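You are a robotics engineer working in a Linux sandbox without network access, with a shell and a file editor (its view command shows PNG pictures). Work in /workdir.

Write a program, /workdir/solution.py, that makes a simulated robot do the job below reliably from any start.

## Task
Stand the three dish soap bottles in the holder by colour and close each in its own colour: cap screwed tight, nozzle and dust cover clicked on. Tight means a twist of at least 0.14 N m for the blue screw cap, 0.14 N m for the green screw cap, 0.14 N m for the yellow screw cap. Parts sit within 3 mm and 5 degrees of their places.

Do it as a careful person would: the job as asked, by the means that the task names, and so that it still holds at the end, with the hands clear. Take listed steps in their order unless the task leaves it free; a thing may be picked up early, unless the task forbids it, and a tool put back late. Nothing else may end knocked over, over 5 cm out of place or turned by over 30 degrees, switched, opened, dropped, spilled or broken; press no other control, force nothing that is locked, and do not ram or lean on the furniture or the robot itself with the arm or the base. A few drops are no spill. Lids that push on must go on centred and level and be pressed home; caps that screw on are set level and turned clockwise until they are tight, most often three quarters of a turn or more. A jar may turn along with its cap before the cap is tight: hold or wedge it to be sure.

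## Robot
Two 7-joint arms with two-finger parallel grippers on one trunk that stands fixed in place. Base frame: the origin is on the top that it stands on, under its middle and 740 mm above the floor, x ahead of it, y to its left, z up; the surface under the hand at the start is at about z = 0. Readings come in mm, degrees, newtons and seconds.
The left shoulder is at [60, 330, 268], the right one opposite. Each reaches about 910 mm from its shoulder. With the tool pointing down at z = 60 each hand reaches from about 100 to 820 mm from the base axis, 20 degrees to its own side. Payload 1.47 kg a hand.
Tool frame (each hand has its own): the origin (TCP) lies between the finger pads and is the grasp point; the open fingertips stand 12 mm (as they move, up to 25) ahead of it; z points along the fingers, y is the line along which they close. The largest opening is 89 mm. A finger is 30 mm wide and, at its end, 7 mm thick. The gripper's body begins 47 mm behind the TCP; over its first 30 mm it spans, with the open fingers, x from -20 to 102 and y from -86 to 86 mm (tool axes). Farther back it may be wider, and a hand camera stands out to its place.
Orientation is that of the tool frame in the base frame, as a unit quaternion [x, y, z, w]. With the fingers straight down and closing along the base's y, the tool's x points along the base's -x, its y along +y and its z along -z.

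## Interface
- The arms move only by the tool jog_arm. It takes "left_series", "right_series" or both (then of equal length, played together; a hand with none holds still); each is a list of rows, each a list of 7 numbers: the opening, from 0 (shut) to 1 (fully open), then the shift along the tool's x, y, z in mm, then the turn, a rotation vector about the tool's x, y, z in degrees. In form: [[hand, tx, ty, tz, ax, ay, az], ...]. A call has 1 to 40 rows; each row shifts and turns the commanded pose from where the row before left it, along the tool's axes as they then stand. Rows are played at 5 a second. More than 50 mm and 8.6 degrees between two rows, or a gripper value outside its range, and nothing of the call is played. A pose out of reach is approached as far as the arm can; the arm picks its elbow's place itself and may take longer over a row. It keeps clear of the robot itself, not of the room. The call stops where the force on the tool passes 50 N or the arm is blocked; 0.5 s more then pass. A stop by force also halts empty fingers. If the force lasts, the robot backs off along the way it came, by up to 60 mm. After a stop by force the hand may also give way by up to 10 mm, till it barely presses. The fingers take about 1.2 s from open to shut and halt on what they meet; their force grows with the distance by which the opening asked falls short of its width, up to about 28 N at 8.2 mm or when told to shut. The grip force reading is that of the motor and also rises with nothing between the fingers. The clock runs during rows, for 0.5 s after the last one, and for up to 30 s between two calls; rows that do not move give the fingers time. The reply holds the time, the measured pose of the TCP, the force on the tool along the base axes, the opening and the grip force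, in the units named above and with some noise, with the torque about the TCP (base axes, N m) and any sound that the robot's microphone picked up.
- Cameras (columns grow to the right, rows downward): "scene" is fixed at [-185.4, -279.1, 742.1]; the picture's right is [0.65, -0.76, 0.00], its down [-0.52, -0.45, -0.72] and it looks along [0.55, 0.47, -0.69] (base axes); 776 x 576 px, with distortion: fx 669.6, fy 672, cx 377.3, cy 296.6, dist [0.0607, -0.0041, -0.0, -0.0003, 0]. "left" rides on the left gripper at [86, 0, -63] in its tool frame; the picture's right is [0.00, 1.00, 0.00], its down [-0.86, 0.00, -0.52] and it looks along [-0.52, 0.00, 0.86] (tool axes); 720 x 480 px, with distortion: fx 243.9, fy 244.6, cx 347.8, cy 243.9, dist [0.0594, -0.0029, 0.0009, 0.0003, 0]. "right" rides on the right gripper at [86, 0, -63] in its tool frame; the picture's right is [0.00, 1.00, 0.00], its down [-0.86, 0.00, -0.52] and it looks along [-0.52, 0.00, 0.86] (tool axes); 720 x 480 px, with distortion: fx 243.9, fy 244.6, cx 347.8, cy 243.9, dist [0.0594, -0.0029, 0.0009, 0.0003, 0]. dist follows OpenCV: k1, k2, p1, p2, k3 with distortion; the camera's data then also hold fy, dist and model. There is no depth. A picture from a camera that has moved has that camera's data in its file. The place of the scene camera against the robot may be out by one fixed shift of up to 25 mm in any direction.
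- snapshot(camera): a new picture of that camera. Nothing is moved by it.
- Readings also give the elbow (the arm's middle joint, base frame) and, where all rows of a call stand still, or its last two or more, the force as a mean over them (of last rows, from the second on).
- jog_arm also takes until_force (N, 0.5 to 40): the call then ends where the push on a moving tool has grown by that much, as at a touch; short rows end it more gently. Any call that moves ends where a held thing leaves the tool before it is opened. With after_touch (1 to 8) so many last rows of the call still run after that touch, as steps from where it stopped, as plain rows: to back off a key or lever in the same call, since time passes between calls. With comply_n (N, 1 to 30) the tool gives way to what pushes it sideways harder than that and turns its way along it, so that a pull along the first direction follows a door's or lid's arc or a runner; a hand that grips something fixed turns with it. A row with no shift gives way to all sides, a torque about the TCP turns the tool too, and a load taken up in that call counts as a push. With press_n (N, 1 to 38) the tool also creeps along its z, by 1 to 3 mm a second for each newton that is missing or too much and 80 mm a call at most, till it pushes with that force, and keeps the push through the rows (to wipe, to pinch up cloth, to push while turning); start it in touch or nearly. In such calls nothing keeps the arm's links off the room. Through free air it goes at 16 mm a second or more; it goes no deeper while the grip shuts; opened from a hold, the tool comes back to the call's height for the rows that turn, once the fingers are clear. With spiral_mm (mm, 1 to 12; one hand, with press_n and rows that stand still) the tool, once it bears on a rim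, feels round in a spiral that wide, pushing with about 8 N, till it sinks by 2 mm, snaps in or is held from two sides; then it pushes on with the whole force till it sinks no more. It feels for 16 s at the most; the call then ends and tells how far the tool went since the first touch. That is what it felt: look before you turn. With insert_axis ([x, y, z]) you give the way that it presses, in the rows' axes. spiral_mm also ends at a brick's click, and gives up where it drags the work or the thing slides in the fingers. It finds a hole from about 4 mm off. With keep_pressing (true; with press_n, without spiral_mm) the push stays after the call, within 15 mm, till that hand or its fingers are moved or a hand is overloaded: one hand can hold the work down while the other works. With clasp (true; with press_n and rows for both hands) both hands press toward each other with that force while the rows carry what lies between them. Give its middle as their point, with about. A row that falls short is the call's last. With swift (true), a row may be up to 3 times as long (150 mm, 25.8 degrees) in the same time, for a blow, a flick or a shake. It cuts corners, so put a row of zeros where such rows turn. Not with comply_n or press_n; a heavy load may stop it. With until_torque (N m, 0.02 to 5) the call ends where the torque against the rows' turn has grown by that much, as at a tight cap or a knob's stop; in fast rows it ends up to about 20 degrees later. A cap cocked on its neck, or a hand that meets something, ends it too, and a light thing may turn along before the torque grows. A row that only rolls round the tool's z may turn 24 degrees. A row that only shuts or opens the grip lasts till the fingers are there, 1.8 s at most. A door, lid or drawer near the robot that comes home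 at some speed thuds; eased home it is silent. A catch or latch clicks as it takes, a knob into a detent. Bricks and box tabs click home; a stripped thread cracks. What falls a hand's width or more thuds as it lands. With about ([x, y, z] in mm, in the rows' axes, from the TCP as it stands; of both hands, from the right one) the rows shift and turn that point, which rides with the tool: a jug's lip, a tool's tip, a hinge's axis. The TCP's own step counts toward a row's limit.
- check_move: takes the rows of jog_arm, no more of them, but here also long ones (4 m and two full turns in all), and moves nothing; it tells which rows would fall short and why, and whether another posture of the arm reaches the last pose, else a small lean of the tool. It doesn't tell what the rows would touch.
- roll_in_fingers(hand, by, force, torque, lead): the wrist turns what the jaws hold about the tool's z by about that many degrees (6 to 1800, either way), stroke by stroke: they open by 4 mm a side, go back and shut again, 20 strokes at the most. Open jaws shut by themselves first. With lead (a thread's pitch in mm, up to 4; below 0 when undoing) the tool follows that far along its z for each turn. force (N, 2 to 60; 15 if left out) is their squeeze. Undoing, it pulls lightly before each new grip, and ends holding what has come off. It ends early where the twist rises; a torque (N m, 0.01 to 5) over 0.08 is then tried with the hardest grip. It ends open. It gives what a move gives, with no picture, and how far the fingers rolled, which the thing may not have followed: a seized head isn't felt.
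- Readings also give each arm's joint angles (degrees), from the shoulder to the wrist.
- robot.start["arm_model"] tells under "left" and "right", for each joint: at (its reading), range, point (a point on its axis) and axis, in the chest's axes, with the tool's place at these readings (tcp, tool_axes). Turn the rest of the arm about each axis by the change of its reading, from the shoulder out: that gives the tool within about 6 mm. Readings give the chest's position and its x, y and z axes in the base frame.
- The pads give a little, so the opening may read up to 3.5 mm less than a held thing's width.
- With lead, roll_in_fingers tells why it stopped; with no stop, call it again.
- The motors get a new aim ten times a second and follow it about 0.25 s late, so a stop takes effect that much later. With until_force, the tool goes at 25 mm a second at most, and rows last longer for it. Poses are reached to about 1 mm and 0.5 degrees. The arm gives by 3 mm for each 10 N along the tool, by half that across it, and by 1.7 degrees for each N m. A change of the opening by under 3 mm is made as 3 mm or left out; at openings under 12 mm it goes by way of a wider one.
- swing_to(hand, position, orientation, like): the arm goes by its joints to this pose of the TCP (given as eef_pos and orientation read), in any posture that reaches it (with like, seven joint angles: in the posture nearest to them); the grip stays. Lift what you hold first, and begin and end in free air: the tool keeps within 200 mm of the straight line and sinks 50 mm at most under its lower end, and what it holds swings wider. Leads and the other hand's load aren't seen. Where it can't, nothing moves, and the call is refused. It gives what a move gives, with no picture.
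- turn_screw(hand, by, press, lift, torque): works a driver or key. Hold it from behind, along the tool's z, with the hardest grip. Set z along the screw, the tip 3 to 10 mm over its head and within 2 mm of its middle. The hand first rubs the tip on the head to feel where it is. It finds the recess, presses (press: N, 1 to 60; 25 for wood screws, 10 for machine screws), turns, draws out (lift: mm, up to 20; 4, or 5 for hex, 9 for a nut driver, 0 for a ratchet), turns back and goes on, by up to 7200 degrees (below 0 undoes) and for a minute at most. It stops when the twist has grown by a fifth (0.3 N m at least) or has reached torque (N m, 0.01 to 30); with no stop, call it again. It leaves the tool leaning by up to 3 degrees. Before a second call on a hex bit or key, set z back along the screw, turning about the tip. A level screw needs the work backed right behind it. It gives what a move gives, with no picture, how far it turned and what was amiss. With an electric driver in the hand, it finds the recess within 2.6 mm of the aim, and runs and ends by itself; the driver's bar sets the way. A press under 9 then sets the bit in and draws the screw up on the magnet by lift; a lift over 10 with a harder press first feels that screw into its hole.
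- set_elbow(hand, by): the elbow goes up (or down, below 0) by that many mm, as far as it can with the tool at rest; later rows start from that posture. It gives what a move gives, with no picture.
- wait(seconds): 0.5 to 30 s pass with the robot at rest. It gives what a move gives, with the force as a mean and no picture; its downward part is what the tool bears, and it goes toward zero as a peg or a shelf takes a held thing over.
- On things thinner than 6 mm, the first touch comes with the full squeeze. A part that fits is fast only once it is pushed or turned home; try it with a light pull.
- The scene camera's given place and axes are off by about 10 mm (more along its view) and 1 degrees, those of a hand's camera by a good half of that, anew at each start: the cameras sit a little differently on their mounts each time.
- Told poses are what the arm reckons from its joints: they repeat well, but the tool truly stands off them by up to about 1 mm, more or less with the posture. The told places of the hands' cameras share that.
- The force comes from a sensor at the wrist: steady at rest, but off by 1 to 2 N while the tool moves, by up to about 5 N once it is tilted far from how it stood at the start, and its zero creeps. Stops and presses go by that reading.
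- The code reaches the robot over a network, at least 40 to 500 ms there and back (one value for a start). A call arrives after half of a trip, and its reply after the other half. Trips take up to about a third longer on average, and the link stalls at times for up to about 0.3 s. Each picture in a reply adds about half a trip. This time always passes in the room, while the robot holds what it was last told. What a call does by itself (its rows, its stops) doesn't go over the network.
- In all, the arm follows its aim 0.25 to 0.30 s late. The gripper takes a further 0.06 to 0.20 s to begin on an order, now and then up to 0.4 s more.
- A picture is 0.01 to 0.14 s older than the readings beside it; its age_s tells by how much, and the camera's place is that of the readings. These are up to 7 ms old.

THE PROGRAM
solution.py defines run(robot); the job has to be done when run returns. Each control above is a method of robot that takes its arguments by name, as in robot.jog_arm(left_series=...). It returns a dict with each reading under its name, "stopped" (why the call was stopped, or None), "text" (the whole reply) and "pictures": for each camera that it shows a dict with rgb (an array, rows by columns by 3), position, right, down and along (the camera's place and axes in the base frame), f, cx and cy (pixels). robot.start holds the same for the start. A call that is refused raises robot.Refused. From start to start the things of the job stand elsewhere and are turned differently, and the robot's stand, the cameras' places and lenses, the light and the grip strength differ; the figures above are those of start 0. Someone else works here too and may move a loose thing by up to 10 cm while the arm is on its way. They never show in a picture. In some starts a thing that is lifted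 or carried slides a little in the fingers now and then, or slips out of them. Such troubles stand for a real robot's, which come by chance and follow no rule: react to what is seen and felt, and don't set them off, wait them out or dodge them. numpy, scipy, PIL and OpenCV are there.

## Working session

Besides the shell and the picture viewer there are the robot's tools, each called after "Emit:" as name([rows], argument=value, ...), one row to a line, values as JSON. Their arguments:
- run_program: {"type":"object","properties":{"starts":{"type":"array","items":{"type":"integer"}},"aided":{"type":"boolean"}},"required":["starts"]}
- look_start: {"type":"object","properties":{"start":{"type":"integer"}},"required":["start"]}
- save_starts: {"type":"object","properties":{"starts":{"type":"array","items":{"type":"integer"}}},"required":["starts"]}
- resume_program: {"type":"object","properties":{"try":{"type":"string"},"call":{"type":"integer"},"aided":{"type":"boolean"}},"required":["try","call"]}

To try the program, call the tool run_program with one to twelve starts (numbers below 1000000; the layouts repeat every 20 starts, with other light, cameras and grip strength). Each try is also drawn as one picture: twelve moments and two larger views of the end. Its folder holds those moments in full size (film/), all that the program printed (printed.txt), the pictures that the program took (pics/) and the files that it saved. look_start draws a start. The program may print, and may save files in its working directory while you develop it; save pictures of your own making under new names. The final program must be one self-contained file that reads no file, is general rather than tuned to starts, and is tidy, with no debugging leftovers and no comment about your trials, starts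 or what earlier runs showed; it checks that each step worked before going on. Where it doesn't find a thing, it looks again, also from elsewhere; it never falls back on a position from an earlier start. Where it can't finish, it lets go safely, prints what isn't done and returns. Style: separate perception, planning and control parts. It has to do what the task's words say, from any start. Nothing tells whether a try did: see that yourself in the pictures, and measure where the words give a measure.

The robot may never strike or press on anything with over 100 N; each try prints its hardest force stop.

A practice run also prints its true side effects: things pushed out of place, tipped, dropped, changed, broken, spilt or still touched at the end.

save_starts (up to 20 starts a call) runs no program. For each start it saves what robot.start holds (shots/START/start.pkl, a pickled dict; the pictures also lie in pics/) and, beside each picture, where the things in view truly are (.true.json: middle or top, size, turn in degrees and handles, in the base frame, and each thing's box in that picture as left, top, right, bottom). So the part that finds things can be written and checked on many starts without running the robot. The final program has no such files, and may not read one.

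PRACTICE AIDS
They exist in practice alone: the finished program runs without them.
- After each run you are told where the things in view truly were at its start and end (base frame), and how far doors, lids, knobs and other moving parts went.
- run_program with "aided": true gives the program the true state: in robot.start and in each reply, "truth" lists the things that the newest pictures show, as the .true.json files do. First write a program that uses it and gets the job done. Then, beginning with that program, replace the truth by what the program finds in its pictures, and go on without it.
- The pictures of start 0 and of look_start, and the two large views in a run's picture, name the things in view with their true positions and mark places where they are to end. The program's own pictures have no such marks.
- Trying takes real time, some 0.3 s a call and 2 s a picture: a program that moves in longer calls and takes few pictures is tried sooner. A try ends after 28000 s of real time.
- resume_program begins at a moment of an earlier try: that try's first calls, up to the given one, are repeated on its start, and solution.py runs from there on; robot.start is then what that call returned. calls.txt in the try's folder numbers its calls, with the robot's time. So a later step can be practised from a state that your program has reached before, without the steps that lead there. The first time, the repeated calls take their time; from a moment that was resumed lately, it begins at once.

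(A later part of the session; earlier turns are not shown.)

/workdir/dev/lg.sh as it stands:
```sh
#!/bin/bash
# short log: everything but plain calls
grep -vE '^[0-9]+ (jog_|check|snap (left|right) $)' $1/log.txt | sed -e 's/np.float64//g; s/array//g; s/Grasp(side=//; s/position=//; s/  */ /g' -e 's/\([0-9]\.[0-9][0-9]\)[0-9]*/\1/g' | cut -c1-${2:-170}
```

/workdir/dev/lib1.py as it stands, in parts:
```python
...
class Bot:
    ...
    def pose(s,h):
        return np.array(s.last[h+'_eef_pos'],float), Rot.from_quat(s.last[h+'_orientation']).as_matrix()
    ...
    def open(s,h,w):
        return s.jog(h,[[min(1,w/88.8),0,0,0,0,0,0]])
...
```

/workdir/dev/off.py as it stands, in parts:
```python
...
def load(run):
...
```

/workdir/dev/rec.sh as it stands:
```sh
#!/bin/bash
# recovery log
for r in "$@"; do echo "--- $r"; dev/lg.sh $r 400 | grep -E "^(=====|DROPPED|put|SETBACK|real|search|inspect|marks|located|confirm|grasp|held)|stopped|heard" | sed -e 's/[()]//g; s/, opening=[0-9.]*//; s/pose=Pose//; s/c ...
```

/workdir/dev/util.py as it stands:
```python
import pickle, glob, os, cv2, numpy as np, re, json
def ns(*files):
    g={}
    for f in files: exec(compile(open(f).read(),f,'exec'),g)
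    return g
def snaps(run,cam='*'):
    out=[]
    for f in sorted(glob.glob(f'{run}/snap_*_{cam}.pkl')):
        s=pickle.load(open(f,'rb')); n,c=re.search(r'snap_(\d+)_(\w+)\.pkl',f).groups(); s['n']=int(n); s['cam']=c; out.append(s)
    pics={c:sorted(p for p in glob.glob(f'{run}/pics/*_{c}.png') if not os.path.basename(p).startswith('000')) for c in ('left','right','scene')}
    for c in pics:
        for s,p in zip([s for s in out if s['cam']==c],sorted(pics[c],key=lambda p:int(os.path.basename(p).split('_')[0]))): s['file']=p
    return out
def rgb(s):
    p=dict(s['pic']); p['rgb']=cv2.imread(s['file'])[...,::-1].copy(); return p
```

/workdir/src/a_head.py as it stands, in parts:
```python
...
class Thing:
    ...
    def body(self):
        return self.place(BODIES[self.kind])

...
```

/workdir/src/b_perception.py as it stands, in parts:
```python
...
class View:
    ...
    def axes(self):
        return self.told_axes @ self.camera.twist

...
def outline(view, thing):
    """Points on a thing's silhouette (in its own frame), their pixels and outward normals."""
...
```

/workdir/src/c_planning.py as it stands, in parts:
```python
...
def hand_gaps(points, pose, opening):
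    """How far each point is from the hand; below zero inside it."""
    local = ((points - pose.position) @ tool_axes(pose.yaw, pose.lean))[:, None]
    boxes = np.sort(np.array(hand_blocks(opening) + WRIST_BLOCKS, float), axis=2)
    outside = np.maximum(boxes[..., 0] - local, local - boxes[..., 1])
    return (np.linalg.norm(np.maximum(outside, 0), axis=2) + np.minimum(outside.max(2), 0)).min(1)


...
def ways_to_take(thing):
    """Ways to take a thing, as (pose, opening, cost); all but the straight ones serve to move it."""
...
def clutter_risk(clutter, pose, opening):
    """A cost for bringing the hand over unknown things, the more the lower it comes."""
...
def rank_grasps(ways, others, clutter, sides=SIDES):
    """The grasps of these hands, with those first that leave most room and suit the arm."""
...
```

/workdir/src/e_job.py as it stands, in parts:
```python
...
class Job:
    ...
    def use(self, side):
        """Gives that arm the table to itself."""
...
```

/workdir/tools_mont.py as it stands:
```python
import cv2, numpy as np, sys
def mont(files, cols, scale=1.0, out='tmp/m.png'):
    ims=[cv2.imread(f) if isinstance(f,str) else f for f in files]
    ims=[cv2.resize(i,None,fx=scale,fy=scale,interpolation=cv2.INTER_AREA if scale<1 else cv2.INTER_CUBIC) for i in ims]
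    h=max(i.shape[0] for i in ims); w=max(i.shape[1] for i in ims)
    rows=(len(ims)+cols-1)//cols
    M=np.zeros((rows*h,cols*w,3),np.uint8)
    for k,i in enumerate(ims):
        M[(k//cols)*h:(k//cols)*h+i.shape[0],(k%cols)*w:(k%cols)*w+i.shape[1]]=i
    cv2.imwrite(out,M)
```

View /workdir/runs/030_start2/film.png

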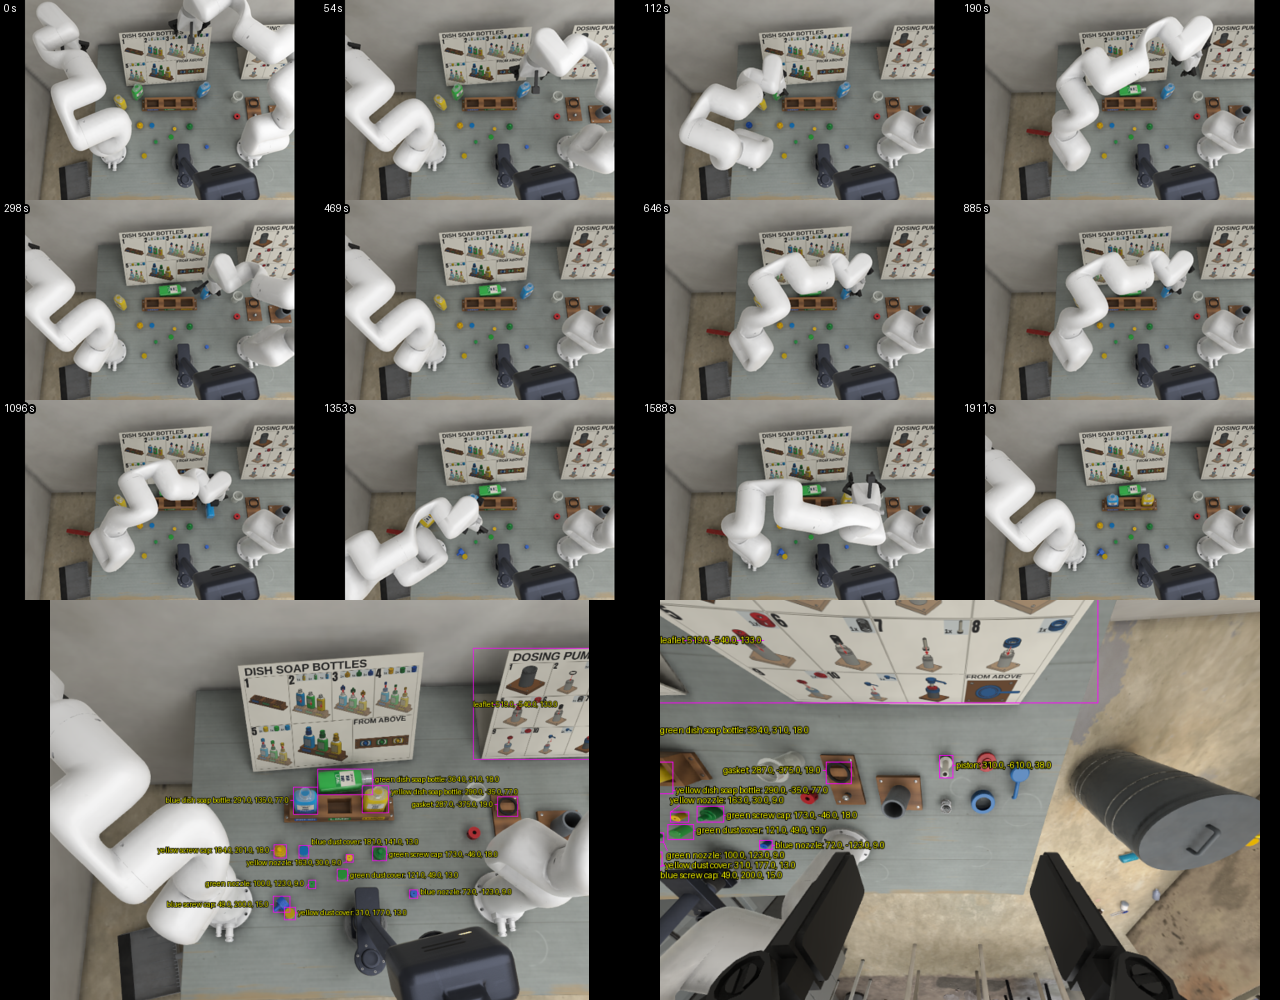

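```bash
cd /workdir && W=150 dev/rec.sh runs/030_start3 | grep -v "^confirm bottle \(green\|yellow\) sight 1.00 share 1.00" | awk 'NR<30 || /=====|SETBACK|DROPPED|located|search|stopped/' | head -90; W=150 dev/rec.sh runs/030_start2 | tail -42
```

```text
--- runs/030_start3
===== green bottle
grasp 'left', [428.6, 157.2, 108. ], y280.96, l0, gap 16.95, c 35.78
held [ -0. 0. 107.7] 36.28 35.9
DROPPED 'bottle', 'green' row 10 of 31 [417.1 97.3 169. ]
SETBACK green bottle dropped
===== green bottle
search 1.02 [412.3, 103. , 69. ], [0., 0., 1.]
located 'bottle', 'green' [412.3 103. 69. ] tilt 0 dir 0 true [411.0, 103.0, 69.0], 0, 43.0
grasp 'left', [412.3, 103. , 108. ], y48.16, l0, gap 47.97, c 17.14
confirm bottle green sight 1.00 share 0.95 [412.3 103. 69. ] [-2.4 -0. 0. ] turned 1.0
held [ 0.3 0. 108.1] 36.20 35.9
DROPPED 'bottle', 'green' row 4 of 13 [404.7 51.7 169.9]
SETBACK green bottle dropped
===== green bottle
search 1.31 [418.6, 113. , 18. ], [-1. , 0.3, 0. ]
marks [100. 100. 100. 100.]
marks [0. 0. 0. 0.]
located 'bottle', 'green' [417.6 98.1 38.4] tilt 69 dir -180 true [416.0, 99.0, 38.0], 71, 89.0
grasp 'right', [402.7, 98.1, 50.3], y-179.95, l30, gap 18.53, c 6.58
held [50.3 0. 71.9] 56.42 56.0
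putting 0 cost 3
put Pose[225.7, 126.9, 87.7], y150, l-39.0 strain 1
search 5.97 [219.9, 129.6, 69. ], [0., 0., 1.]
located 'bottle', 'green' [219.9 129.6 69. ] tilt 0 dir 0 true [221.0, 129.0, 69.0], 0, 60.0
grasp 'right', [219.9, 129.6, 108. ], y238.53, l0, gap 63.45, c 0.96
held [ -0.1 0. 107.3] 36.39 35.9
===== blue bottle
grasp 'left', [ 388.6, -188.7, 108. ], y40.38, l0, gap 53.88, c 15.45
DROPPED 'bottle', 'blue' row 14 of 20 [397.5 84.7 188.2]
SETBACK blue bottle dropped
===== blue bottle
search 1.38 [405.6, 146.5, 28.1], [-0.4, 0.9, 0. ]
located 'bottle', 'blue' [405.6 146.5 28.1] tilt 90 dir 112 true [405.0, 149.0, 28.0], 90, -41.0
SETBACK blue bottle it isn't where it was
===== blue bottle
search 2.98 [405.3, 146.6, 28.1], [-0.4, 0.9, 0. ]
located 'bottle', 'blue' [405.3 146.6 28.1] tilt 90 dir 112 true [405.0, 149.0, 28.0], 90, -41.0
SETBACK blue bottle it has shifted
===== blue bottle
SETBACK blue bottle it has shifted
===== blue bottle
SETBACK blue bottle it won't stand up
===== blue bottle
SETBACK blue bottle it won't stand up
===== blue bottle
SETBACK blue bottle it has shifted
===== blue bottle
SETBACK blue bottle it won't stand up
===== yellow bottle
DROPPED 'bottle', 'yellow' row 20 of 24 [360.2 -84.4 187.6]
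SETBACK yellow bottle dropped
===== yellow bottle
search 1.39 [443. , -37.7, 18. ], [0.3, 0.9, 0. ]
located 'bottle', 'yellow' [443. -37.7 18. ] tilt 90 dir 71 true [443.0, -35.0, 18.0], 90, 161.0
SETBACK yellow bottle the fingers met something
===== yellow bottle
search 2.37 [443.2, -37.8, 18. ], [0.3, 0.9, 0. ]
search 7.84 [ 386.2, -187.4, 69. ], [0., 0., 1.]
located 'bottle', 'yellow' [ 386.2 -187.4 69. ] tilt 0 dir 0 true [388.0, -187.0, 69.0], 0, 45.0
DROPPED 'bottle', 'yellow' row 15 of 33 [ 391.4 -134.7 169. ]
SETBACK yellow bottle dropped
===== yellow bottle
search 2.36 [ 463.1, -177.5, 18. ], [-0.8, 0.6, 0. ]
located 'bottle', 'yellow' [ 480.9 -191.6 23. ] tilt 82 dir -37 true [484.0, -192.0, 28.0], 90, 56.0
SETBACK yellow bottle it isn't where it was
===== yellow bottle
search 3.07 [ 464.6, -175.3, 18. ], [-0.8, 0.6, 0. ]
SETBACK yellow bottle the fingers met something
===== yellow bottle
search 3.63 [ 465.9, -173.3, 18. ], [-0.8, 0.6, 0. ]
located 'bottle', 'yellow' [ 481.3 -189.4 34.1] tilt 90 dir -35 true [486.0, -189.0, 27.0], 90, 55.0
SETBACK yellow bottle it isn't where it was
===== yellow bottle
search 2.99 [ 465.3, -173.7, 18. ], [-0.8, 0.6, 0. ]
SETBACK yellow bottle it isn't where it was
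===== yellow bottle
search 3.41 [ 465.6, -173.4, 18. ], [-0.8, 0.6, 0. ]
located 'bottle', 'yellow' [ 481.4 -189.4 34.2] tilt 90 dir -35 true [486.0, -189.0, 27.0], 90, 55.0
SETBACK yellow bottle it isn't where it was
held [ 70.2 0. -28.1] 56.37 56.0
putting late [176, 179, 187]
put Pose[301.4, 294.3, 28.7], y285, l-30.0 strain 2
search 3.71 [293.6, 330.1, 18. ], [-0.3, 1. , 0. ]
marks [0. 0. 0. 0.]
marks [100. 100. 100. 100.]
located 'bottle', 'yellow' [302.1 298.3 18. ] tilt 90 dir -75 true [302.0, 297.0, 18.0], 90, 15.0
grasp 'left', [297.8, 314.3, 27.4], y104.93, l-15, gap 16.51, c 37.28
confirm bottle yellow sight 1.00 share 1.00 [302.1 298.3 18. ] [-0.4 0.4 0. ] turned 0.3
held [-47.9 0. 22.6] 56.46 56.0
putting 0 cost 49
putting 0 cost 51
putting 0 cost 53
put Pose[ 290.2, -140.2, 52.7], y180, l74.0 strain 1
search 7.19 [ 302.8, -138.4, 69. ], [0., 0., 1.]
located 'bottle', 'yellow' [ 302.8 -138.4 69. ] tilt 0 dir 0 true [302.0, -138.0, 69.0], 0, 90.0
grasp 'right', [ 302.8, -138.4, 108. ], y268.81, l0, gap 67.70, c 0.88
confirm bottle yellow sight 1.00 share 1.00 [ 302.8 -138.4 69. ] [ 0.6 -0.3 0. ] turned 1.5
confirm bottle yellow sight 1.00 share 1.00 [ 302.8 -138.4 69. ] [ 0.4 -0.3 0. ] turned 1.5
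held [ 0.2 0. 107.3] 36.31 36.0
DROPPED 'bottle', 'yellow' row 2 of 9 [ 300.3 -118.1 168.4]
SETBACK yellow bottle dropped
===== yellow bottle
search 10.56 [ 242.1, -133.3, 18. ], [ 1. , -0.1, 0. ]
marks [0. 0. 0. 0. 0. 0. 0. 0. 0. 0. 0. 0.]
marks [100. 100. 100. 100. 100. 94. 100. 100. 100. 100. 100. 100.]
located 'bottle', 'yellow' [ 219.2 -130.7 18. ] tilt 90 dir 174 true [216.0, -129.0, 18.0], 90, 84.0
grasp 'left', [ 203.6, -128.9, 28.9], y173.55, l30, gap 14.15, c 19.44
confirm bottle yellow sight 1.00 share 0.99 [ 219.2 -130.7 18. ] [-2.3 -0. 0. ] turned 0.3
held [68.1 0. 51.6] 56.32 56.0
putting 0 cost 11
putting 0 cost 16
putting 0 cost 23
putting 0 cost 31
put Pose[287.2, 270. , 85.3], y285, l-59.0 strain 1
search 8.6 [291.1, 261.8, 69. ], [0., 0., 1.]
located 'bottle', 'yellow' [291.1 261.8 69. ] tilt 0 dir 0 true [290.0, 262.0, 69.0], 0, -165.0
grasp 'left', [291.1, 261.8, 108. ], y15.85, l0, gap 40.78, c 3.20
confirm bottle yellow sight 1.00 share 1.00 [291.1 261.8 69. ] [-1.6 1. 0. ] turned 1.9
confirm bottle yellow sight 1.00 share 1.00 [291.1 261.8 69. ] [-2.3 -0.1 0. ] turned 0.8
held [ -0.1 0. 107.3] 36.19 36.0
real time 2312 cpu 333
```

View /workdir/runs/030_start3/film.png

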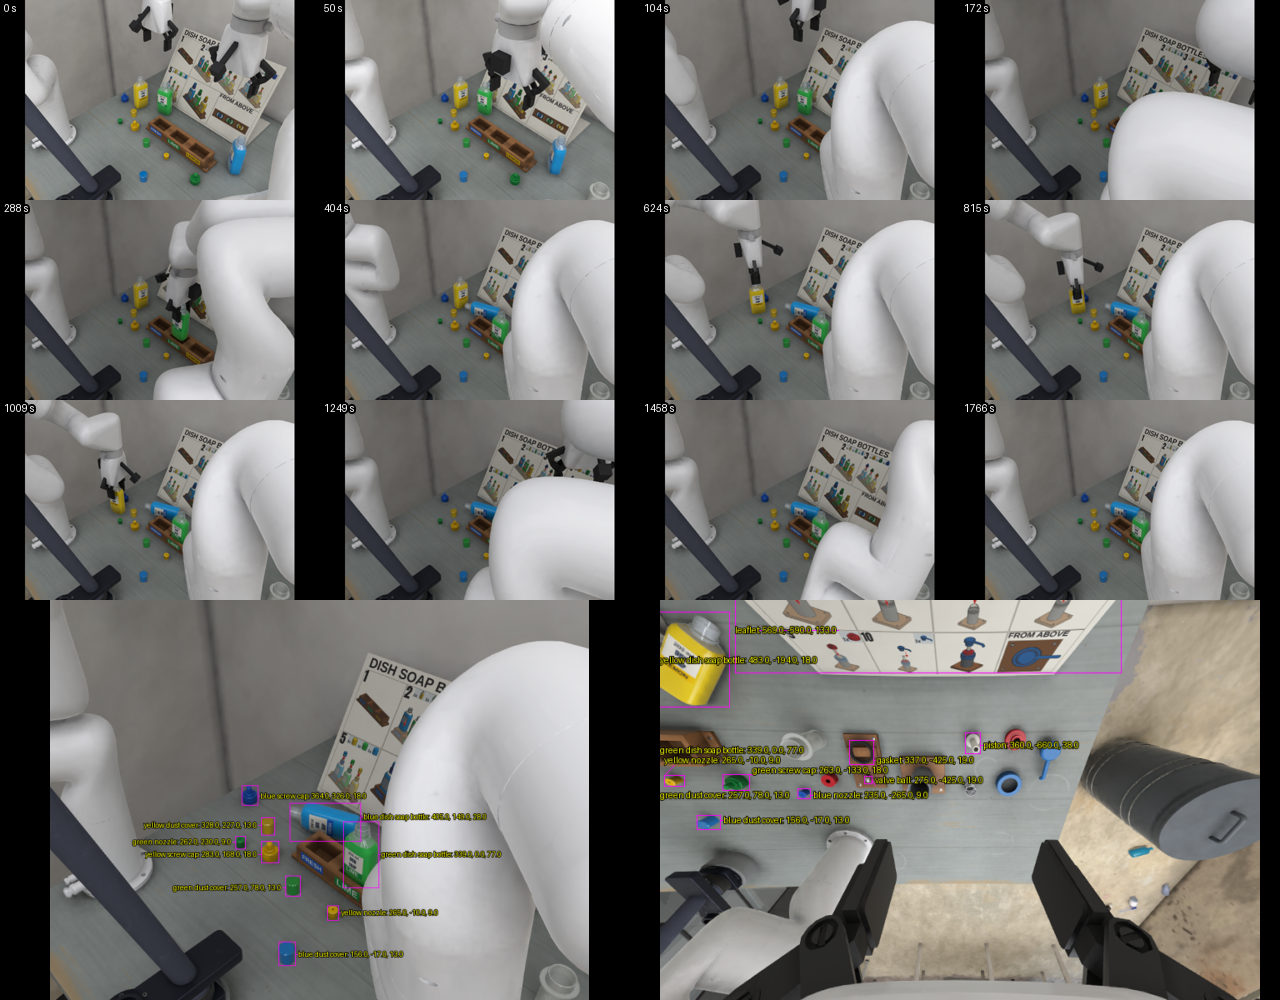

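```bash
cd /workdir && for r in runs/030_*; do echo "-- $r $(grep -m1 calib $r/log.txt | cut -c1-50)"; dev/lg.sh $r 400 | grep -E "^(DROPPED|located|way \[)" | grep -A1 -B1 DROPPED | grep -v '^--' | sed 's/\.0//g' | cut -c1-210; done
```

```text
-- runs/030_start1 calib left 0.974356572614347 [338.7  -0.8   0. ] 0
way [([380, 242, 108], 203), ([380, 242, 170], 203), ([397, -1, 170], 90), ([397, -1, 170], 90), ([339, -1, 170], 90), ([339, -1, 170], 90)]
DROPPED ('bottle', 'green') row 19 of 21 [338.7 -0.9 169. ]
located ('bottle', 'green') [223.2 16.4 18. ] tilt 90 dir 157 true ([224, 20, 18], 90, 69)
way [([169, 81, 108], 225), ([169, 81, 170], 225), ([254, -2, 170], 90), ([254, -2, 170], 90), ([339, -2, 170], 90), ([339, -2, 170], 90)]
DROPPED ('bottle', 'green') row 17 of 25 [249.7 2.6 169.1]
located ('bottle', 'green') [240.5 10.2 69. ] tilt 0 dir 0 true ([242, 10, 69], 0, -71)
way [([329, -244, 108], 272), ([329, -244, 170], 272), ([279, -244, 170], -90), ([254, 86, 170], -90), ([339, 86, 170], -90), ([339, 86, 170], -90)]
DROPPED ('bottle', 'blue') row 18 of 23 [275.5 85.7 169.3]
located ('bottle', 'blue') [248.2 68.6 69. ] tilt 0 dir 0 true ([250, 67, 69], 0, -87)
way [([249, 65, 108], 96), ([249, 65, 170], 96), ([254, 84, 170], 90), ([254, 84, 170], 90), ([339, 84, 170], 90), ([339, 84, 170], 90)]
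DROPPED ('bottle', 'blue') row 2 of 8 [253.7 84.4 168.8]
located ('bottle', 'blue') [248.1 66.7 69. ] tilt 0 dir 0 true ([249, 67, 69], 0, -83)
way [([415, 341, 108], 199), ([415, 341, 188], 199), ([397, 85, 188], 90), ([397, -85, 188], 90), ([339, -85, 188], 90), ([339, -85, 170], 90)]
DROPPED ('bottle', 'yellow') row 8 of 29 [407.2 231.3 187.5]
located ('bottle', 'yellow') [442.1 332.5 18. ] tilt 90 dir 67 true ([444, 336, 18], 90, 157)
way [([332, 282, 108], 147), ([332, 282, 188], 147), ([397, 171, 188], 90), ([397, -86, 188], 90), ([339, -86, 188], 90), ([339, -86, 170], 90)]
DROPPED ('bottle', 'yellow') row 14 of 26 [396.9 54.6 188.2]
located ('bottle', 'yellow') [397.1 80. 69. ] tilt 0 dir 0 true ([397, 80, 69], 0, 92)
-- runs/030_start2 calib left 0.9678116469517744 [290.3  50.2   0. ] 
way [([345, 209, 108], 314), ([345, 209, 170], 314), ([348, 50, 170], 90), ([348, 50, 170], 90), ([290, 50, 170], 90), ([290, 50, 170], 90)]
DROPPED ('bottle', 'green') row 26 of 35 [348. 67.2 169.4]
located ('bottle', 'green') [364.2 33. 21.1] tilt 91 dir -85 true ([364, 31, 18], 90, 5)
way [([343, -141, 108], 300), ([343, -141, 170], 300), ([206, -141, 170], -90), ([206, 133, 170], -90), ([291, 133, 170], -90), ([291, 133, 170], -90)]
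DROPPED ('bottle', 'blue') row 15 of 24 [206.4 58.7 169.6]
located ('bottle', 'blue') [212.2 -52. 28.1] tilt 90 dir 98 true ([215, -76, 28], 90, -82)
way [([292, -148, 108], 183), ([292, -148, 170], 183), ([209, -148, 170], 90), ([206, 135, 170], 90), ([291, 135, 170], 90), ([291, 135, 170], 90)]
DROPPED ('bottle', 'blue') row 18 of 31 [207.7 -30.2 168.8]
located ('bottle', 'blue') [210.4 -52.6 69. ] tilt 0 dir 0 true ([210, -52, 69], 0, 91)
way [([292, 294, 108], 231), ([292, 294, 247], 231), ([205, 97, 247], 90), ([205, -34, 247], 90), ([290, -34, 247], 90), ([290, -34, 169], 90)]
DROPPED ('bottle', 'yellow') row 5 of 38 [287.8 283.2 246.8]
located ('bottle', 'yellow') [221. 353.4 18. ] tilt 90 dir 136 true ([218, 355, 18], 90, -133)
way [([303, -138, 108], 269), ([303, -138, 169], 269), ([291, -36, 169], -90), ([291, -36, 169], -90), ([291, -36, 169], -90), ([291, -36, 169], -90)]
DROPPED ('bottle', 'yellow') row 2 of 9 [ 300.3 -118.1 168.4]
located ('bottle', 'yellow') [ 219.2 -130.7 18. ] tilt 90 dir 174 true ([216, -129, 18], 90, 84)
-- runs/030_start3 calib left 0.9755684822845055 [340.    0.1   0. ] 
way [([429, 157, 108], 281), ([429, 157, 170], 281), ([398, 0, 170], 90), ([398, 0, 170], 90), ([340, 0, 170], 90), ([340, 0, 170], 90)]
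DROPPED ('bottle', 'green') row 10 of 31 [417.1 97.3 169. ]
located ('bottle', 'green') [412.3 103. 69. ] tilt 0 dir 0 true ([411, 103, 69], 0, 43)
way [([412, 103, 108], 48), ([412, 103, 170], 48), ([398, 0, 170], 90), ([398, 0, 170], 90), ([340, 0, 170], 90), ([340, 0, 170], 90)]
DROPPED ('bottle', 'green') row 4 of 13 [404.7 51.7 169.9]
located ('bottle', 'green') [417.6 98.1 38.4] tilt 69 dir -180 true ([416, 99, 38], 71, 89)
way [([389, -189, 108], 40), ([389, -189, 188], 40), ([398, -24, 188], 90), ([398, 85, 188], 90), ([340, 85, 188], 90), ([340, 85, 170], 90)]
DROPPED ('bottle', 'blue') row 14 of 20 [397.5 84.7 188.2]
located ('bottle', 'blue') [405.6 146.5 28.1] tilt 90 dir 112 true ([405, 149, 28], 90, -41)
way [([300, 290, 108], 105), ([300, 290, 188], 105), ([398, 65, 188], 90), ([398, -84, 188], 90), ([340, -84, 188], 90), ([340, -84, 169], 90)]
DROPPED ('bottle', 'yellow') row 20 of 24 [360.2 -84.4 187.6]
located ('bottle', 'yellow') [443. -37.7 18. ] tilt 90 dir 71 true ([443, -35, 18], 90, 161)
way [([386, -187, 108], 46), ([386, -187, 170], 46), ([396, -86, 170], -90), ([396, -86, 170], -90), ([338, -86, 170], -90), ([338, -86, 170], -90)]
DROPPED ('bottle', 'yellow') row 15 of 33 [ 391.4 -134.7 169. ]
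located ('bottle', 'yellow') [ 480.9 -191.6 23. ] tilt 82 dir -37 true ([484, -192, 28], 90, 56)
-- runs/030_start8 calib left 0.9876411170528818 [340.   -0.4   0. ] 
way [([324, -189, 108], 219), ([324, -189, 170], 219), ([398, -189, 170], -90), ([398, 84, 170], -90), ([340, 84, 170], -90), ([340, 84, 170], -90)]
DROPPED ('bottle', 'blue') row 19 of 24 [398.5 84. 169.5]
located ('bottle', 'blue') [417.5 38.6 39.6] tilt 70 dir -180 true ([416, 39, 39], 71, -90)
way [([261, 81, 108], 41), ([261, 81, 170], 41), ([340, 85, 170], 90), ([340, 85, 170], 90), ([340, 85, 170], 90), ([340, 85, 170], 90)]
DROPPED ('bottle', 'blue') row 7 of 9 [339.6 84.7 169.1]
located ('bottle', 'blue') [370. 91.2 69. ] tilt 0 dir 0 true ([419, 90, 38], 114, -91)
way [([350, 245, 108], 71), ([350, 245, 169], 71), ([255, 98, 169], 90), ([255, -0, 169], 90), ([340, -0, 169], 90), ([340, -0, 169], 90)]
DROPPED ('bottle', 'green') row 8 of 18 [254.1 97.7 169.2]
located ('bottle', 'green') [281.8 139.8 69. ] tilt 0 dir 0 true ([282, 141, 69], 0, -95)
way [([282, 140, 105], 356), ([282, 140, 168], 356), ([255, -0, 168], 356), ([255, -0, 168], -180), ([340, -0, 168], -180), ([340, -0, 168], -180)]
DROPPED ('bottle', 'green') row 25 of 35 [255.4 -1.1 168.5]
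located ('bottle', 'green') [252.5 39.5 37.3] tilt 72 dir 8 true ([255, 41, 36], 73, 98)
way [([379, 337, 108], 33), ([379, 337, 170], 33), ([255, 84, 170], 90), ([255, -85, 170], 90), ([340, -85, 170], 90), ([340, -85, 170], 90)]
DROPPED ('bottle', 'yellow') row 12 of 26 [265.5 104.2 168.7]
located ('bottle', 'yellow') [297.3 219.8 28.1] tilt 90 dir 78 true ([298, 223, 28], 90, -102)
way [([300, 229, 108], 240), ([300, 229, 170], 240), ([255, 41, 170], 90), ([255, -84, 170], 90), ([340, -84, 170], 90), ([340, -84, 170], 90)]
DROPPED ('bottle', 'yellow') row 13 of 32 [271.9 110. 169.4]
located ('bottle', 'yellow') [326.4 176.9 18. ] tilt 90 dir 19 true ([327, 177, 18], 90, -71)
```

```bash
cd /workdir && grep -l "slipped" runs/*/log.txt | while read f; do echo "-- $f"; grep -B3 -A0 "slipped" $f | sed -e 's/ q \[[^]]*\]//; s/Tz [-0-9.]*//' | cut -c1-200 | head -12; done | head -90
```

```text
-- runs/016_start18/log.txt
85 snap left 
in hand (array([ 1.1,  4.8, -1.5,  0.2]), (np.float64(1.0), np.float64(1.0)))
86 jog_ l 159.3  [313.8, 278.5, 276.4] yaw89.7 F [0.1, 0.4, -0.7]  w 0.0 12.1 ['stopped in row 6 (left hand): the held thing left the tool']
SETBACK bottle yellow it slipped out of the fingers
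-- runs/016_start9/log.txt
47 snap right 
in hand (array([ 3.8,  3.5, -0.9,  0.1]), (np.float64(1.0), np.float64(1.0)))
48 jog_ r 100.7  [388.8, -171.1, 270.2] yaw-128.6 F [0.4, -0.1, 0.0]  w 0.0 19.1 ['heard: thud', 'stopped in row 7 (right hand): the held thing left the tool']
SETBACK bottle blue it slipped out of the fingers
-- runs/017_start18/log.txt
340 snap right [('yellow screw cap', [388.0, -201.0, 18.0], 0)]
in hand (array([ 3.8, -1.5, -0.5, -1. ]), (np.float64(0.8473282442748091), np.float64(0.7297297297297297)))
341 jog_ r 622.9  [338.1, -95.2, 200.4] yaw-91.6 F [-0.1, -0.2, 0.0]  w 0.0 15.8 ['heard: thud', 'stopped in row 10 (right hand): the held thing left the tool']
SETBACK cap yellow it slipped out of the fingers
-- runs/018_start9/log.txt
47 snap right 
in hand (array([ 3.7,  3.8, -0.9, -0.1]), (np.float64(1.0), np.float64(1.0)))
48 jog_ r 107.0  [388.9, -161.2, 269.9] yaw-127.4 F [0.5, -0.4, 0.3]  w 0.0 12.6 ['heard: thud', 'stopped in row 8 (right hand): the held thing left the tool']
SETBACK bottle blue it slipped out of the fingers
-- runs/023_start4/log.txt
71 jog_ l 148.2  [312.3, 287.3, 107.1] yaw92.4 F [0.0, 0.2, 0.5]  w 36.1 28.2 
held [  0.1   0.  107.1] 36.1616536500539 36.1
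72 jog_ l 150.7  [328.1, 239.6, 277.7] yaw91.9 F [0.1, 0.1, 0.0]  w 0.0 12.4 ['heard: thud', 'stopped in row 11 (left hand): the held thing left the tool']
SETBACK green bottle it slipped out of the fingers
-- runs/023_start5/log.txt
89 jog_ l 193.2  [299.3, 253.8, 107.3] yaw-167.1 F [0.0, -0.1, 0.6]  w 35.9 27.9 
held [ -0.    0.  107.3] 36.19739629856842 35.9
90 jog_ l 194.8  [298.4, 253.5, 205.2] yaw-167.3 F [0.0, 0.0, 0.1]  w 0.0 13.1 ['stopped in row 6 (left hand): the held thing left the tool']
SETBACK yellow bottle it slipped out of the fingers
--
195 jog_ r 425.5  [299.3, -219.9, 29.4] yaw-179.8 F [-0.1, -0.5, 0.3]  w 30.9 27.7 
held [-0.6  0.  29.3] 30.963813894736365 30.9
196 jog_ r 429.1  [321.5, -99.3, 220.5] yaw-130.8 F [0.1, -0.8, 0.0]  w 0.0 13.1 ['heard: thud, thud', 'stopped in row 16 (right hand): the held thing left the tool']
SETBACK green screw cap it slipped out of the fingers
-- runs/024_start10/log.txt
51 jog_ r 120.1  [375.0, -204.8, 107.2] yaw159.4 F [-0.5, -0.3, 0.6]  w 36.0 28.2 
held [  0.1   0.  107.2] 36.40032534229633 36.0
52 jog_ r 123.4  [340.1, -131.8, 270.2] yaw-177.0 F [-0.2, 0.1, -0.1]  w 0.0 12.9 ['heard: thud', 'stopped in row 14 (right hand): the held thing left the tool']
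SETBACK blue bottle it slipped out of the fingers
--
233 jog_ l 482.7  [340.9, 241.4, 269.5] yaw-116.8 F [-0.9, 0.0, -0.1]  w 43.5 0.0 ['heard: thud']
234 jog_ l 484.7  [340.9, 241.4, 269.5] yaw-116.7 F [-0.8, -0.1, -0.1]  w 0.0 18.7 
DROPPED ('bottle', 'green') row 10 [340.9 241.4 269.5]
SETBACK green bottle it slipped out of the fingers
--
269 jog_ l 551.0  [376.0, 371.6, 107.5] yaw164.5 F [-0.8, 0.4, 0.5]  w 36.0 28.3 
held [ -0.1   0.  107.5] 36.66510265197469 36.0
-- runs/024_start15/log.txt
90 jog_ l 187.8  [291.6, 364.2, 278.7] yaw-162.5 F [0.7, -0.6, 0.1]  w 43.5 0.1 ['heard: thud']
91 jog_ l 189.4  [291.6, 364.4, 277.7] yaw-162.4 F [0.2, -0.2, -0.4]  w 0.0 21.7 
DROPPED ('bottle', 'yellow') row 6 [291.6 364.4 277.7]
SETBACK yellow bottle it slipped out of the fingers
--
301 jog_ l 650.6  [160.1, -59.2, 158.9] yaw80.0 F [0.0, 0.1, -0.4]  w 32.0 0.0 ['heard: thud']
302 jog_ l 652.2  [160.2, -59.4, 158.9] yaw80.0 F [0.2, 0.1, -0.1]  w 0.0 21.4 
DROPPED ('cover', 'blue') row 4 [160.2 -59.4 158.9]
SETBACK blue dust cover it slipped out of the fingers
--
422 jog_ r 856.9  [209.6, -15.2, 208.3] yaw-130.1 F [0.3, 0.3, 0.0]  w 32.3 0.0 ['heard: thud']
423 jog_ r 858.3  [209.6, -15.1, 208.3] yaw-130.1 F [0.0, -0.1, -0.1]  w 0.0 22.1 
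-- runs/024_start16/log.txt
72 jog_ l 163.3  [339.5, 162.4, 278.0] yaw118.2 F [-0.2, -0.7, -0.5]  w 43.7 0.0 ['heard: thud']
73 jog_ l 165.2  [339.5, 162.5, 278.0] yaw117.9 F [-0.1, -0.7, -0.5]  w 0.0 22.9 
DROPPED ('bottle', 'green') row 9 [339.5 162.5 278. ]
SETBACK green bottle it slipped out of the fingers
--
141 jog_ l 297.9  [290.0, 261.3, 156.9] yaw-160.2 F [0.0, -0.4, -0.4]  w 37.5 0.1 ['heard: thud']
142 jog_ l 299.6  [290.0, 261.3, 156.8] yaw-160.2 F [0.2, -0.4, -0.5]  w 0.0 22.4 
DROPPED ('cap', 'blue') row 4 [290.  261.3 156.8]
SETBACK blue screw cap it slipped out of the fingers
--
421 jog_ r 817.6  [251.0, 118.1, 220.2] yaw-90.0 F [0.0, 0.2, 0.1]  w 23.5 0.1 ['heard: thud']
422 jog_ r 819.1  [251.5, 117.7, 220.5] yaw-90.0 F [0.1, 0.2, -0.1]  w 0.0 22.8 
-- runs/024_start4/log.txt
52 jog_ r 112.6  [408.5, -148.0, 172.0] yaw-92.8 F [-0.1, 0.2, -0.3]  w 43.7 0.1 
53 jog_ r 114.3  [408.7, -148.0, 172.0] yaw-92.8 F [0.2, 0.2, -0.2]  w 0.0 22.8 
DROPPED ('bottle', 'blue') row 3 [ 408.7 -148.   172. ]
SETBACK blue bottle it slipped out of the fingers
--
252 jog_ l 470.8  [419.7, 355.6, 205.9] yaw-162.9 F [-0.1, -0.1, 0.8]  w 43.7 0.1 
253 jog_ l 472.6  [419.6, 355.6, 205.4] yaw-162.9 F [-0.6, 0.1, 0.8]  w 0.0 21.3 
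DROPPED ('bottle', 'yellow') row 3 [419.6 355.6 205.4]
SETBACK yellow bottle it slipped out of the fingers
--
318 jog_ l 589.2  [243.2, -196.2, 156.6] yaw110.1 F [-0.2, 0.4, 1.0]  w 38.1 0.0 
319 jog_ l 590.8  [243.0, -195.9, 156.6] yaw110.1 F [0.1, -0.1, 1.2]  w 0.0 21.8 
```

```bash
cd /workdir && cat dev/off.py; ls runs/030_start2/job_* runs/030_start3/job_* | tr '\n' ' '; cat dev/plan_sim.py | head -60
```

```text
import os
os.environ['OMP_NUM_THREADS']='1'; os.environ['OPENBLAS_NUM_THREADS']='1'
import sys; sys.path.insert(0,'/workdir'); sys.path.insert(0,'/workdir/dev')
from util import *
from tools_mont import mont
import time
globals().update({k:v for k,v in ns(*sorted(glob.glob('/workdir/src/[a-d]*.py'))).items() if not k.startswith('__')})
np.set_printoptions(precision=2,suppress=True,linewidth=200)
KN={'dish soap bottle':'bottle','screw cap':'cap','nozzle':'nozzle','dust cover':'cover'}
def truth_of(lst):
    T={}
    for t in lst or []:
        c,_,k=t['name'].partition(' ')
        if k in KN: T[KN[k],c]=t
    return T
def load(run):
    st=pickle.load(open(run+'/start.pkl','rb')); cams={}; V={'left':[],'right':[]}; T=truth_of(st.get('truth'))
    for s in V:
        cams[s]=Camera(st['pictures'][s],np.array(st[s+'_eef_pos']),Rotation.from_quat(st[s+'_orientation']).as_matrix())
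    for s in snaps(run):
        if s['cam']=='scene': continue
        v=View(rgb(s),cams[s['cam']],s['state'][s['cam']+'_gripper_width']); v.n=s['n']; v.truth=truth_of(s['truth']); v.side=s['cam']; V[s['cam']].append(v)
        for k,t in v.truth.items(): T.setdefault(k,t)
    return st,cams,V,T
def draw(v,things,scale=1,img=None):
    im=cv2.resize(np.ascontiguousarray(v.rgb[...,::-1]),None,fx=scale,fy=scale,interpolation=cv2.INTER_CUBIC) if img is None else img
    for t in things:
        pts,px,n=outline(v,t); sh=v.shows(t.place(pts))
        for p in px[sh]: cv2.circle(im,tuple(int(a) for a in np.round((p+0.5)*scale-0.5)),0 if scale<3 else 1,(255,0,255),-1)
    return im
def loadc(run):
    st,cams,V,T=load(run)
    for l in open(run+'/log.txt'):
        if l.startswith('calib'): cams[l.split()[1]].correct(eval(l[l.rindex('['):]))
    return sorted(V['left']+V['right'],key=lambda v:v.n),T
def sheet(ims,cols,path='tmp/a.png',scale=1):
    ims=[cv2.resize(i,None,fx=scale,fy=scale,interpolation=cv2.INTER_AREA) for i in ims]
    while len(ims)%cols: ims.append(np.zeros_like(ims[0]))
    cv2.imwrite(path,np.vstack([np.hstack(ims[i:i+cols]) for i in range(0,len(ims),cols)]))
def label(im,t): cv2.putText(im,str(t),(4,22),0,0.8,(0,0,255),2); return im
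log=lambda *a: print('   ',*a)
outline.__globals__['log']=log
runs/030_start2/job_042.pkl runs/030_start2/job_056.pkl runs/030_start2/job_128.pkl runs/030_start2/job_229.pkl runs/030_start2/job_238.pkl runs/030_start2/job_247.pkl runs/030_start2/job_348.pkl runs/030_start2/job_446.pkl runs/030_start2/job_525.pkl runs/030_start2/job_540.pkl runs/030_start2/job_627.pkl runs/030_start2/job_683.pkl runs/030_start2/job_698.pkl runs/030_start2/job_859.pkl runs/030_start3/job_043.pkl runs/030_start3/job_057.pkl runs/030_start3/job_076.pkl runs/030_start3/job_149.pkl runs/030_start3/job_165.pkl runs/030_start3/job_178.pkl runs/030_start3/job_247.pkl runs/030_start3/job_256.pkl runs/030_start3/job_354.pkl runs/030_start3/job_452.pkl runs/030_start3/job_475.pkl runs/030_start3/job_573.pkl runs/030_start3/job_585.pkl runs/030_start3/job_600.pkl runs/030_start3/job_666.pkl runs/030_start3/job_712.pkl runs/030_start3/job_760.pkl runs/030_start3/job_806.pkl runs/030_start3/job_852.pkl """offline: how does the planner right fallen things?  usage: plan_sim.py kind count seed"""
import sys; sys.path.insert(0,'/workdir/dev')
from off import *
G=outline.__globals__; notes=[]; G['log']=lambda *a: notes.append(a)
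kind,count,seed=sys.argv[1],int(sys.argv[2]),int(sys.argv[3]); rng=np.random.default_rng(seed)
def world(path):
    d=pickle.load(open(path,'rb')); return {k:{n:Thing(*t) for n,t in d[k].items()} for k in ('holders','loose','fitted')},d['clutter']
files=[p for p in sorted(glob.glob('/workdir/runs/02[2-4]*/job_*.pkl'))]
def step_of(w): return len(w['fitted'])
W=[]
for p in files:
    try: w,c=world(p)
    except Exception: continue
    if len(w['holders'])==2 and len(w['loose'])+len(w['fitted'])==12 and (list(PARTS)+[0])[len(w['fitted'])//3]==kind: W.append((p,w,c))
stats=Counter()
for k in range(count):
    p,w,clutter=W[rng.integers(len(W))]; holder=w['holders']['left']
    name=next(n for n in product(PARTS,COLOURS) if n not in w['fitted']); orig=w['loose'][name]
    loose=[t for n,t in w['loose'].items() if n!=name]; others=[holder]+loose+list(w['fitted'].values())
    tree=cKDTree(np.concatenate([o.body()[:,:2] for o in others]+[clutter]))
    while True:
        s=rng.random(); spot=(1-s)*orig.position[:2]+s*(holder.position[:2]-[70,0])+rng.normal(0,45,2)
        tilt=rng.choice(PARTS[kind].lies+((180,) if kind in('nozzle','cover') else ()))
        th=resting(*name,spot,turn('z',rng.uniform(0,360))@turn('y',tilt)@turn('z',rng.choice([0,90,90]) if kind=='bottle' else 0))
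        if tree.query(th.body()[:,:2])[0].min()>3 and th.middle[1]<385: break
    line='%s %s tilt%d dir%d:'%(p.split('/')[3][4:],th.middle[:2].round(),tilt,bearing(th.axes[:,2])); t0=time.time(); res='LOOP'
    for n in range(4):
        nb=blocker(th,loose,others,clutter)
        if nb: line+=' move-%s'%nb.kind; loose.remove(nb); others.remove(nb); continue
        g=rank_grasps(ways_to_take(th),others,clutter)[0]; held=in_hand(th,g.pose); notes.clear()
        line+=' pick %s l%d gap%.0f c%.0f'%(g.side[0],g.pose.lean,g.clearance,g.cost)
        if g.clearance<=0: res='NOGRASP'; break
        way=next(ways_to_put_down(g.side,g.pose,held,others,clutter),None)
        if way is None: res='NOPUT'; break
        th=let_down(held,way[-1]); tl=arccos(th.axes[2,2])
        line+=' put %s l%d t%.0f %s;'%(th.middle[:2].round(),way[-1].lean,tl,notes[-1][-1])
        if tl<PARTS[kind].settles: res='ok%d'%(n+1); break
        tl=min(PARTS[kind].lies,key=lambda a:abs(a-tl)); sp=np.degrees(np.arctan2(th.axes[2,1],-th.axes[2,0]))
        th=resting(*name,th.middle,turn('z',bearing(th.axes[:,2]))@turn('y',tl)@turn('z',90*round(sp/90)))
    stats[res]+=1; print(res,line,'%.0fs'%(time.time()-t0),flush=True)
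print(stats)
```

```bash
cd /workdir && cat > tmp/t8.py <<'EOF'
import sys; sys.path.insert(0,'/workdir/dev')
from off import *
G=outline.__globals__
def world(path):
    d=pickle.load(open(path,'rb')); return {k:{n:Thing(*t) for n,t in d[k].items()} for k in ('holders','loose','fitted')},d['clutter']
import matplotlib; matplotlib.use('Agg'); import matplotlib.pyplot as plt
fig,axs=plt.subplots(1,2,figsize=(14,7))
for ax,(p,name) in zip(axs,(('runs/030_start2/job_128.pkl',('bottle','green')),('runs/030_start3/job_247.pkl',('bottle','blue')))):
    w,clutter=world(p); th=w['loose'][name]; loose=[t for n,t in w['loose'].items() if n!=name]; others=[w['holders']['left']]+loose+list(w['fitted'].values())
    ways=ways_to_take(th); print(p,th.middle,th.axes[:,2])
    for oth in (others,[o for o in others if o not in loose]):
        for g in rank_grasps(ways,oth,clutter)[:8]:
            print('  ',g.side,g.pose.position,round(g.pose.yaw),g.pose.lean,'open %.0f gap %.0f cost %.0f clutter %.0f'%(g.opening,g.clearance,g.cost,clutter_risk(clutter,g.pose,g.opening)), [(o.name,round(hand_gaps(o.body(),g.pose,g.opening).min())) for o in others if hand_gaps(o.body(),g.pose,g.opening).min()<10])
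        print()
    for o in others+[th]: b=o.body(); ax.plot(-b[:,1],b[:,0],'.',ms=2,c={'wood':'brown'}.get(o.colour,o.colour))
    ax.plot(-clutter[:,1],clutter[:,0],'k.',ms=2); ax.set_aspect('equal'); ax.set_xlim(-420,350); ax.set_ylim(0,620)
plt.tight_layout(); plt.savefig('tmp/a.png',dpi=80)
EOF
python3 tmp/t8.py
```

```text
Traceback (most recent call last):
  File "/workdir/tmp/t8.py", line 6, in <module>
    import matplotlib; matplotlib.use('Agg'); import matplotlib.pyplot as plt
    ^^^^^^^^^^^^^^^^^
ModuleNotFoundError: No module named 'matplotlib'
```

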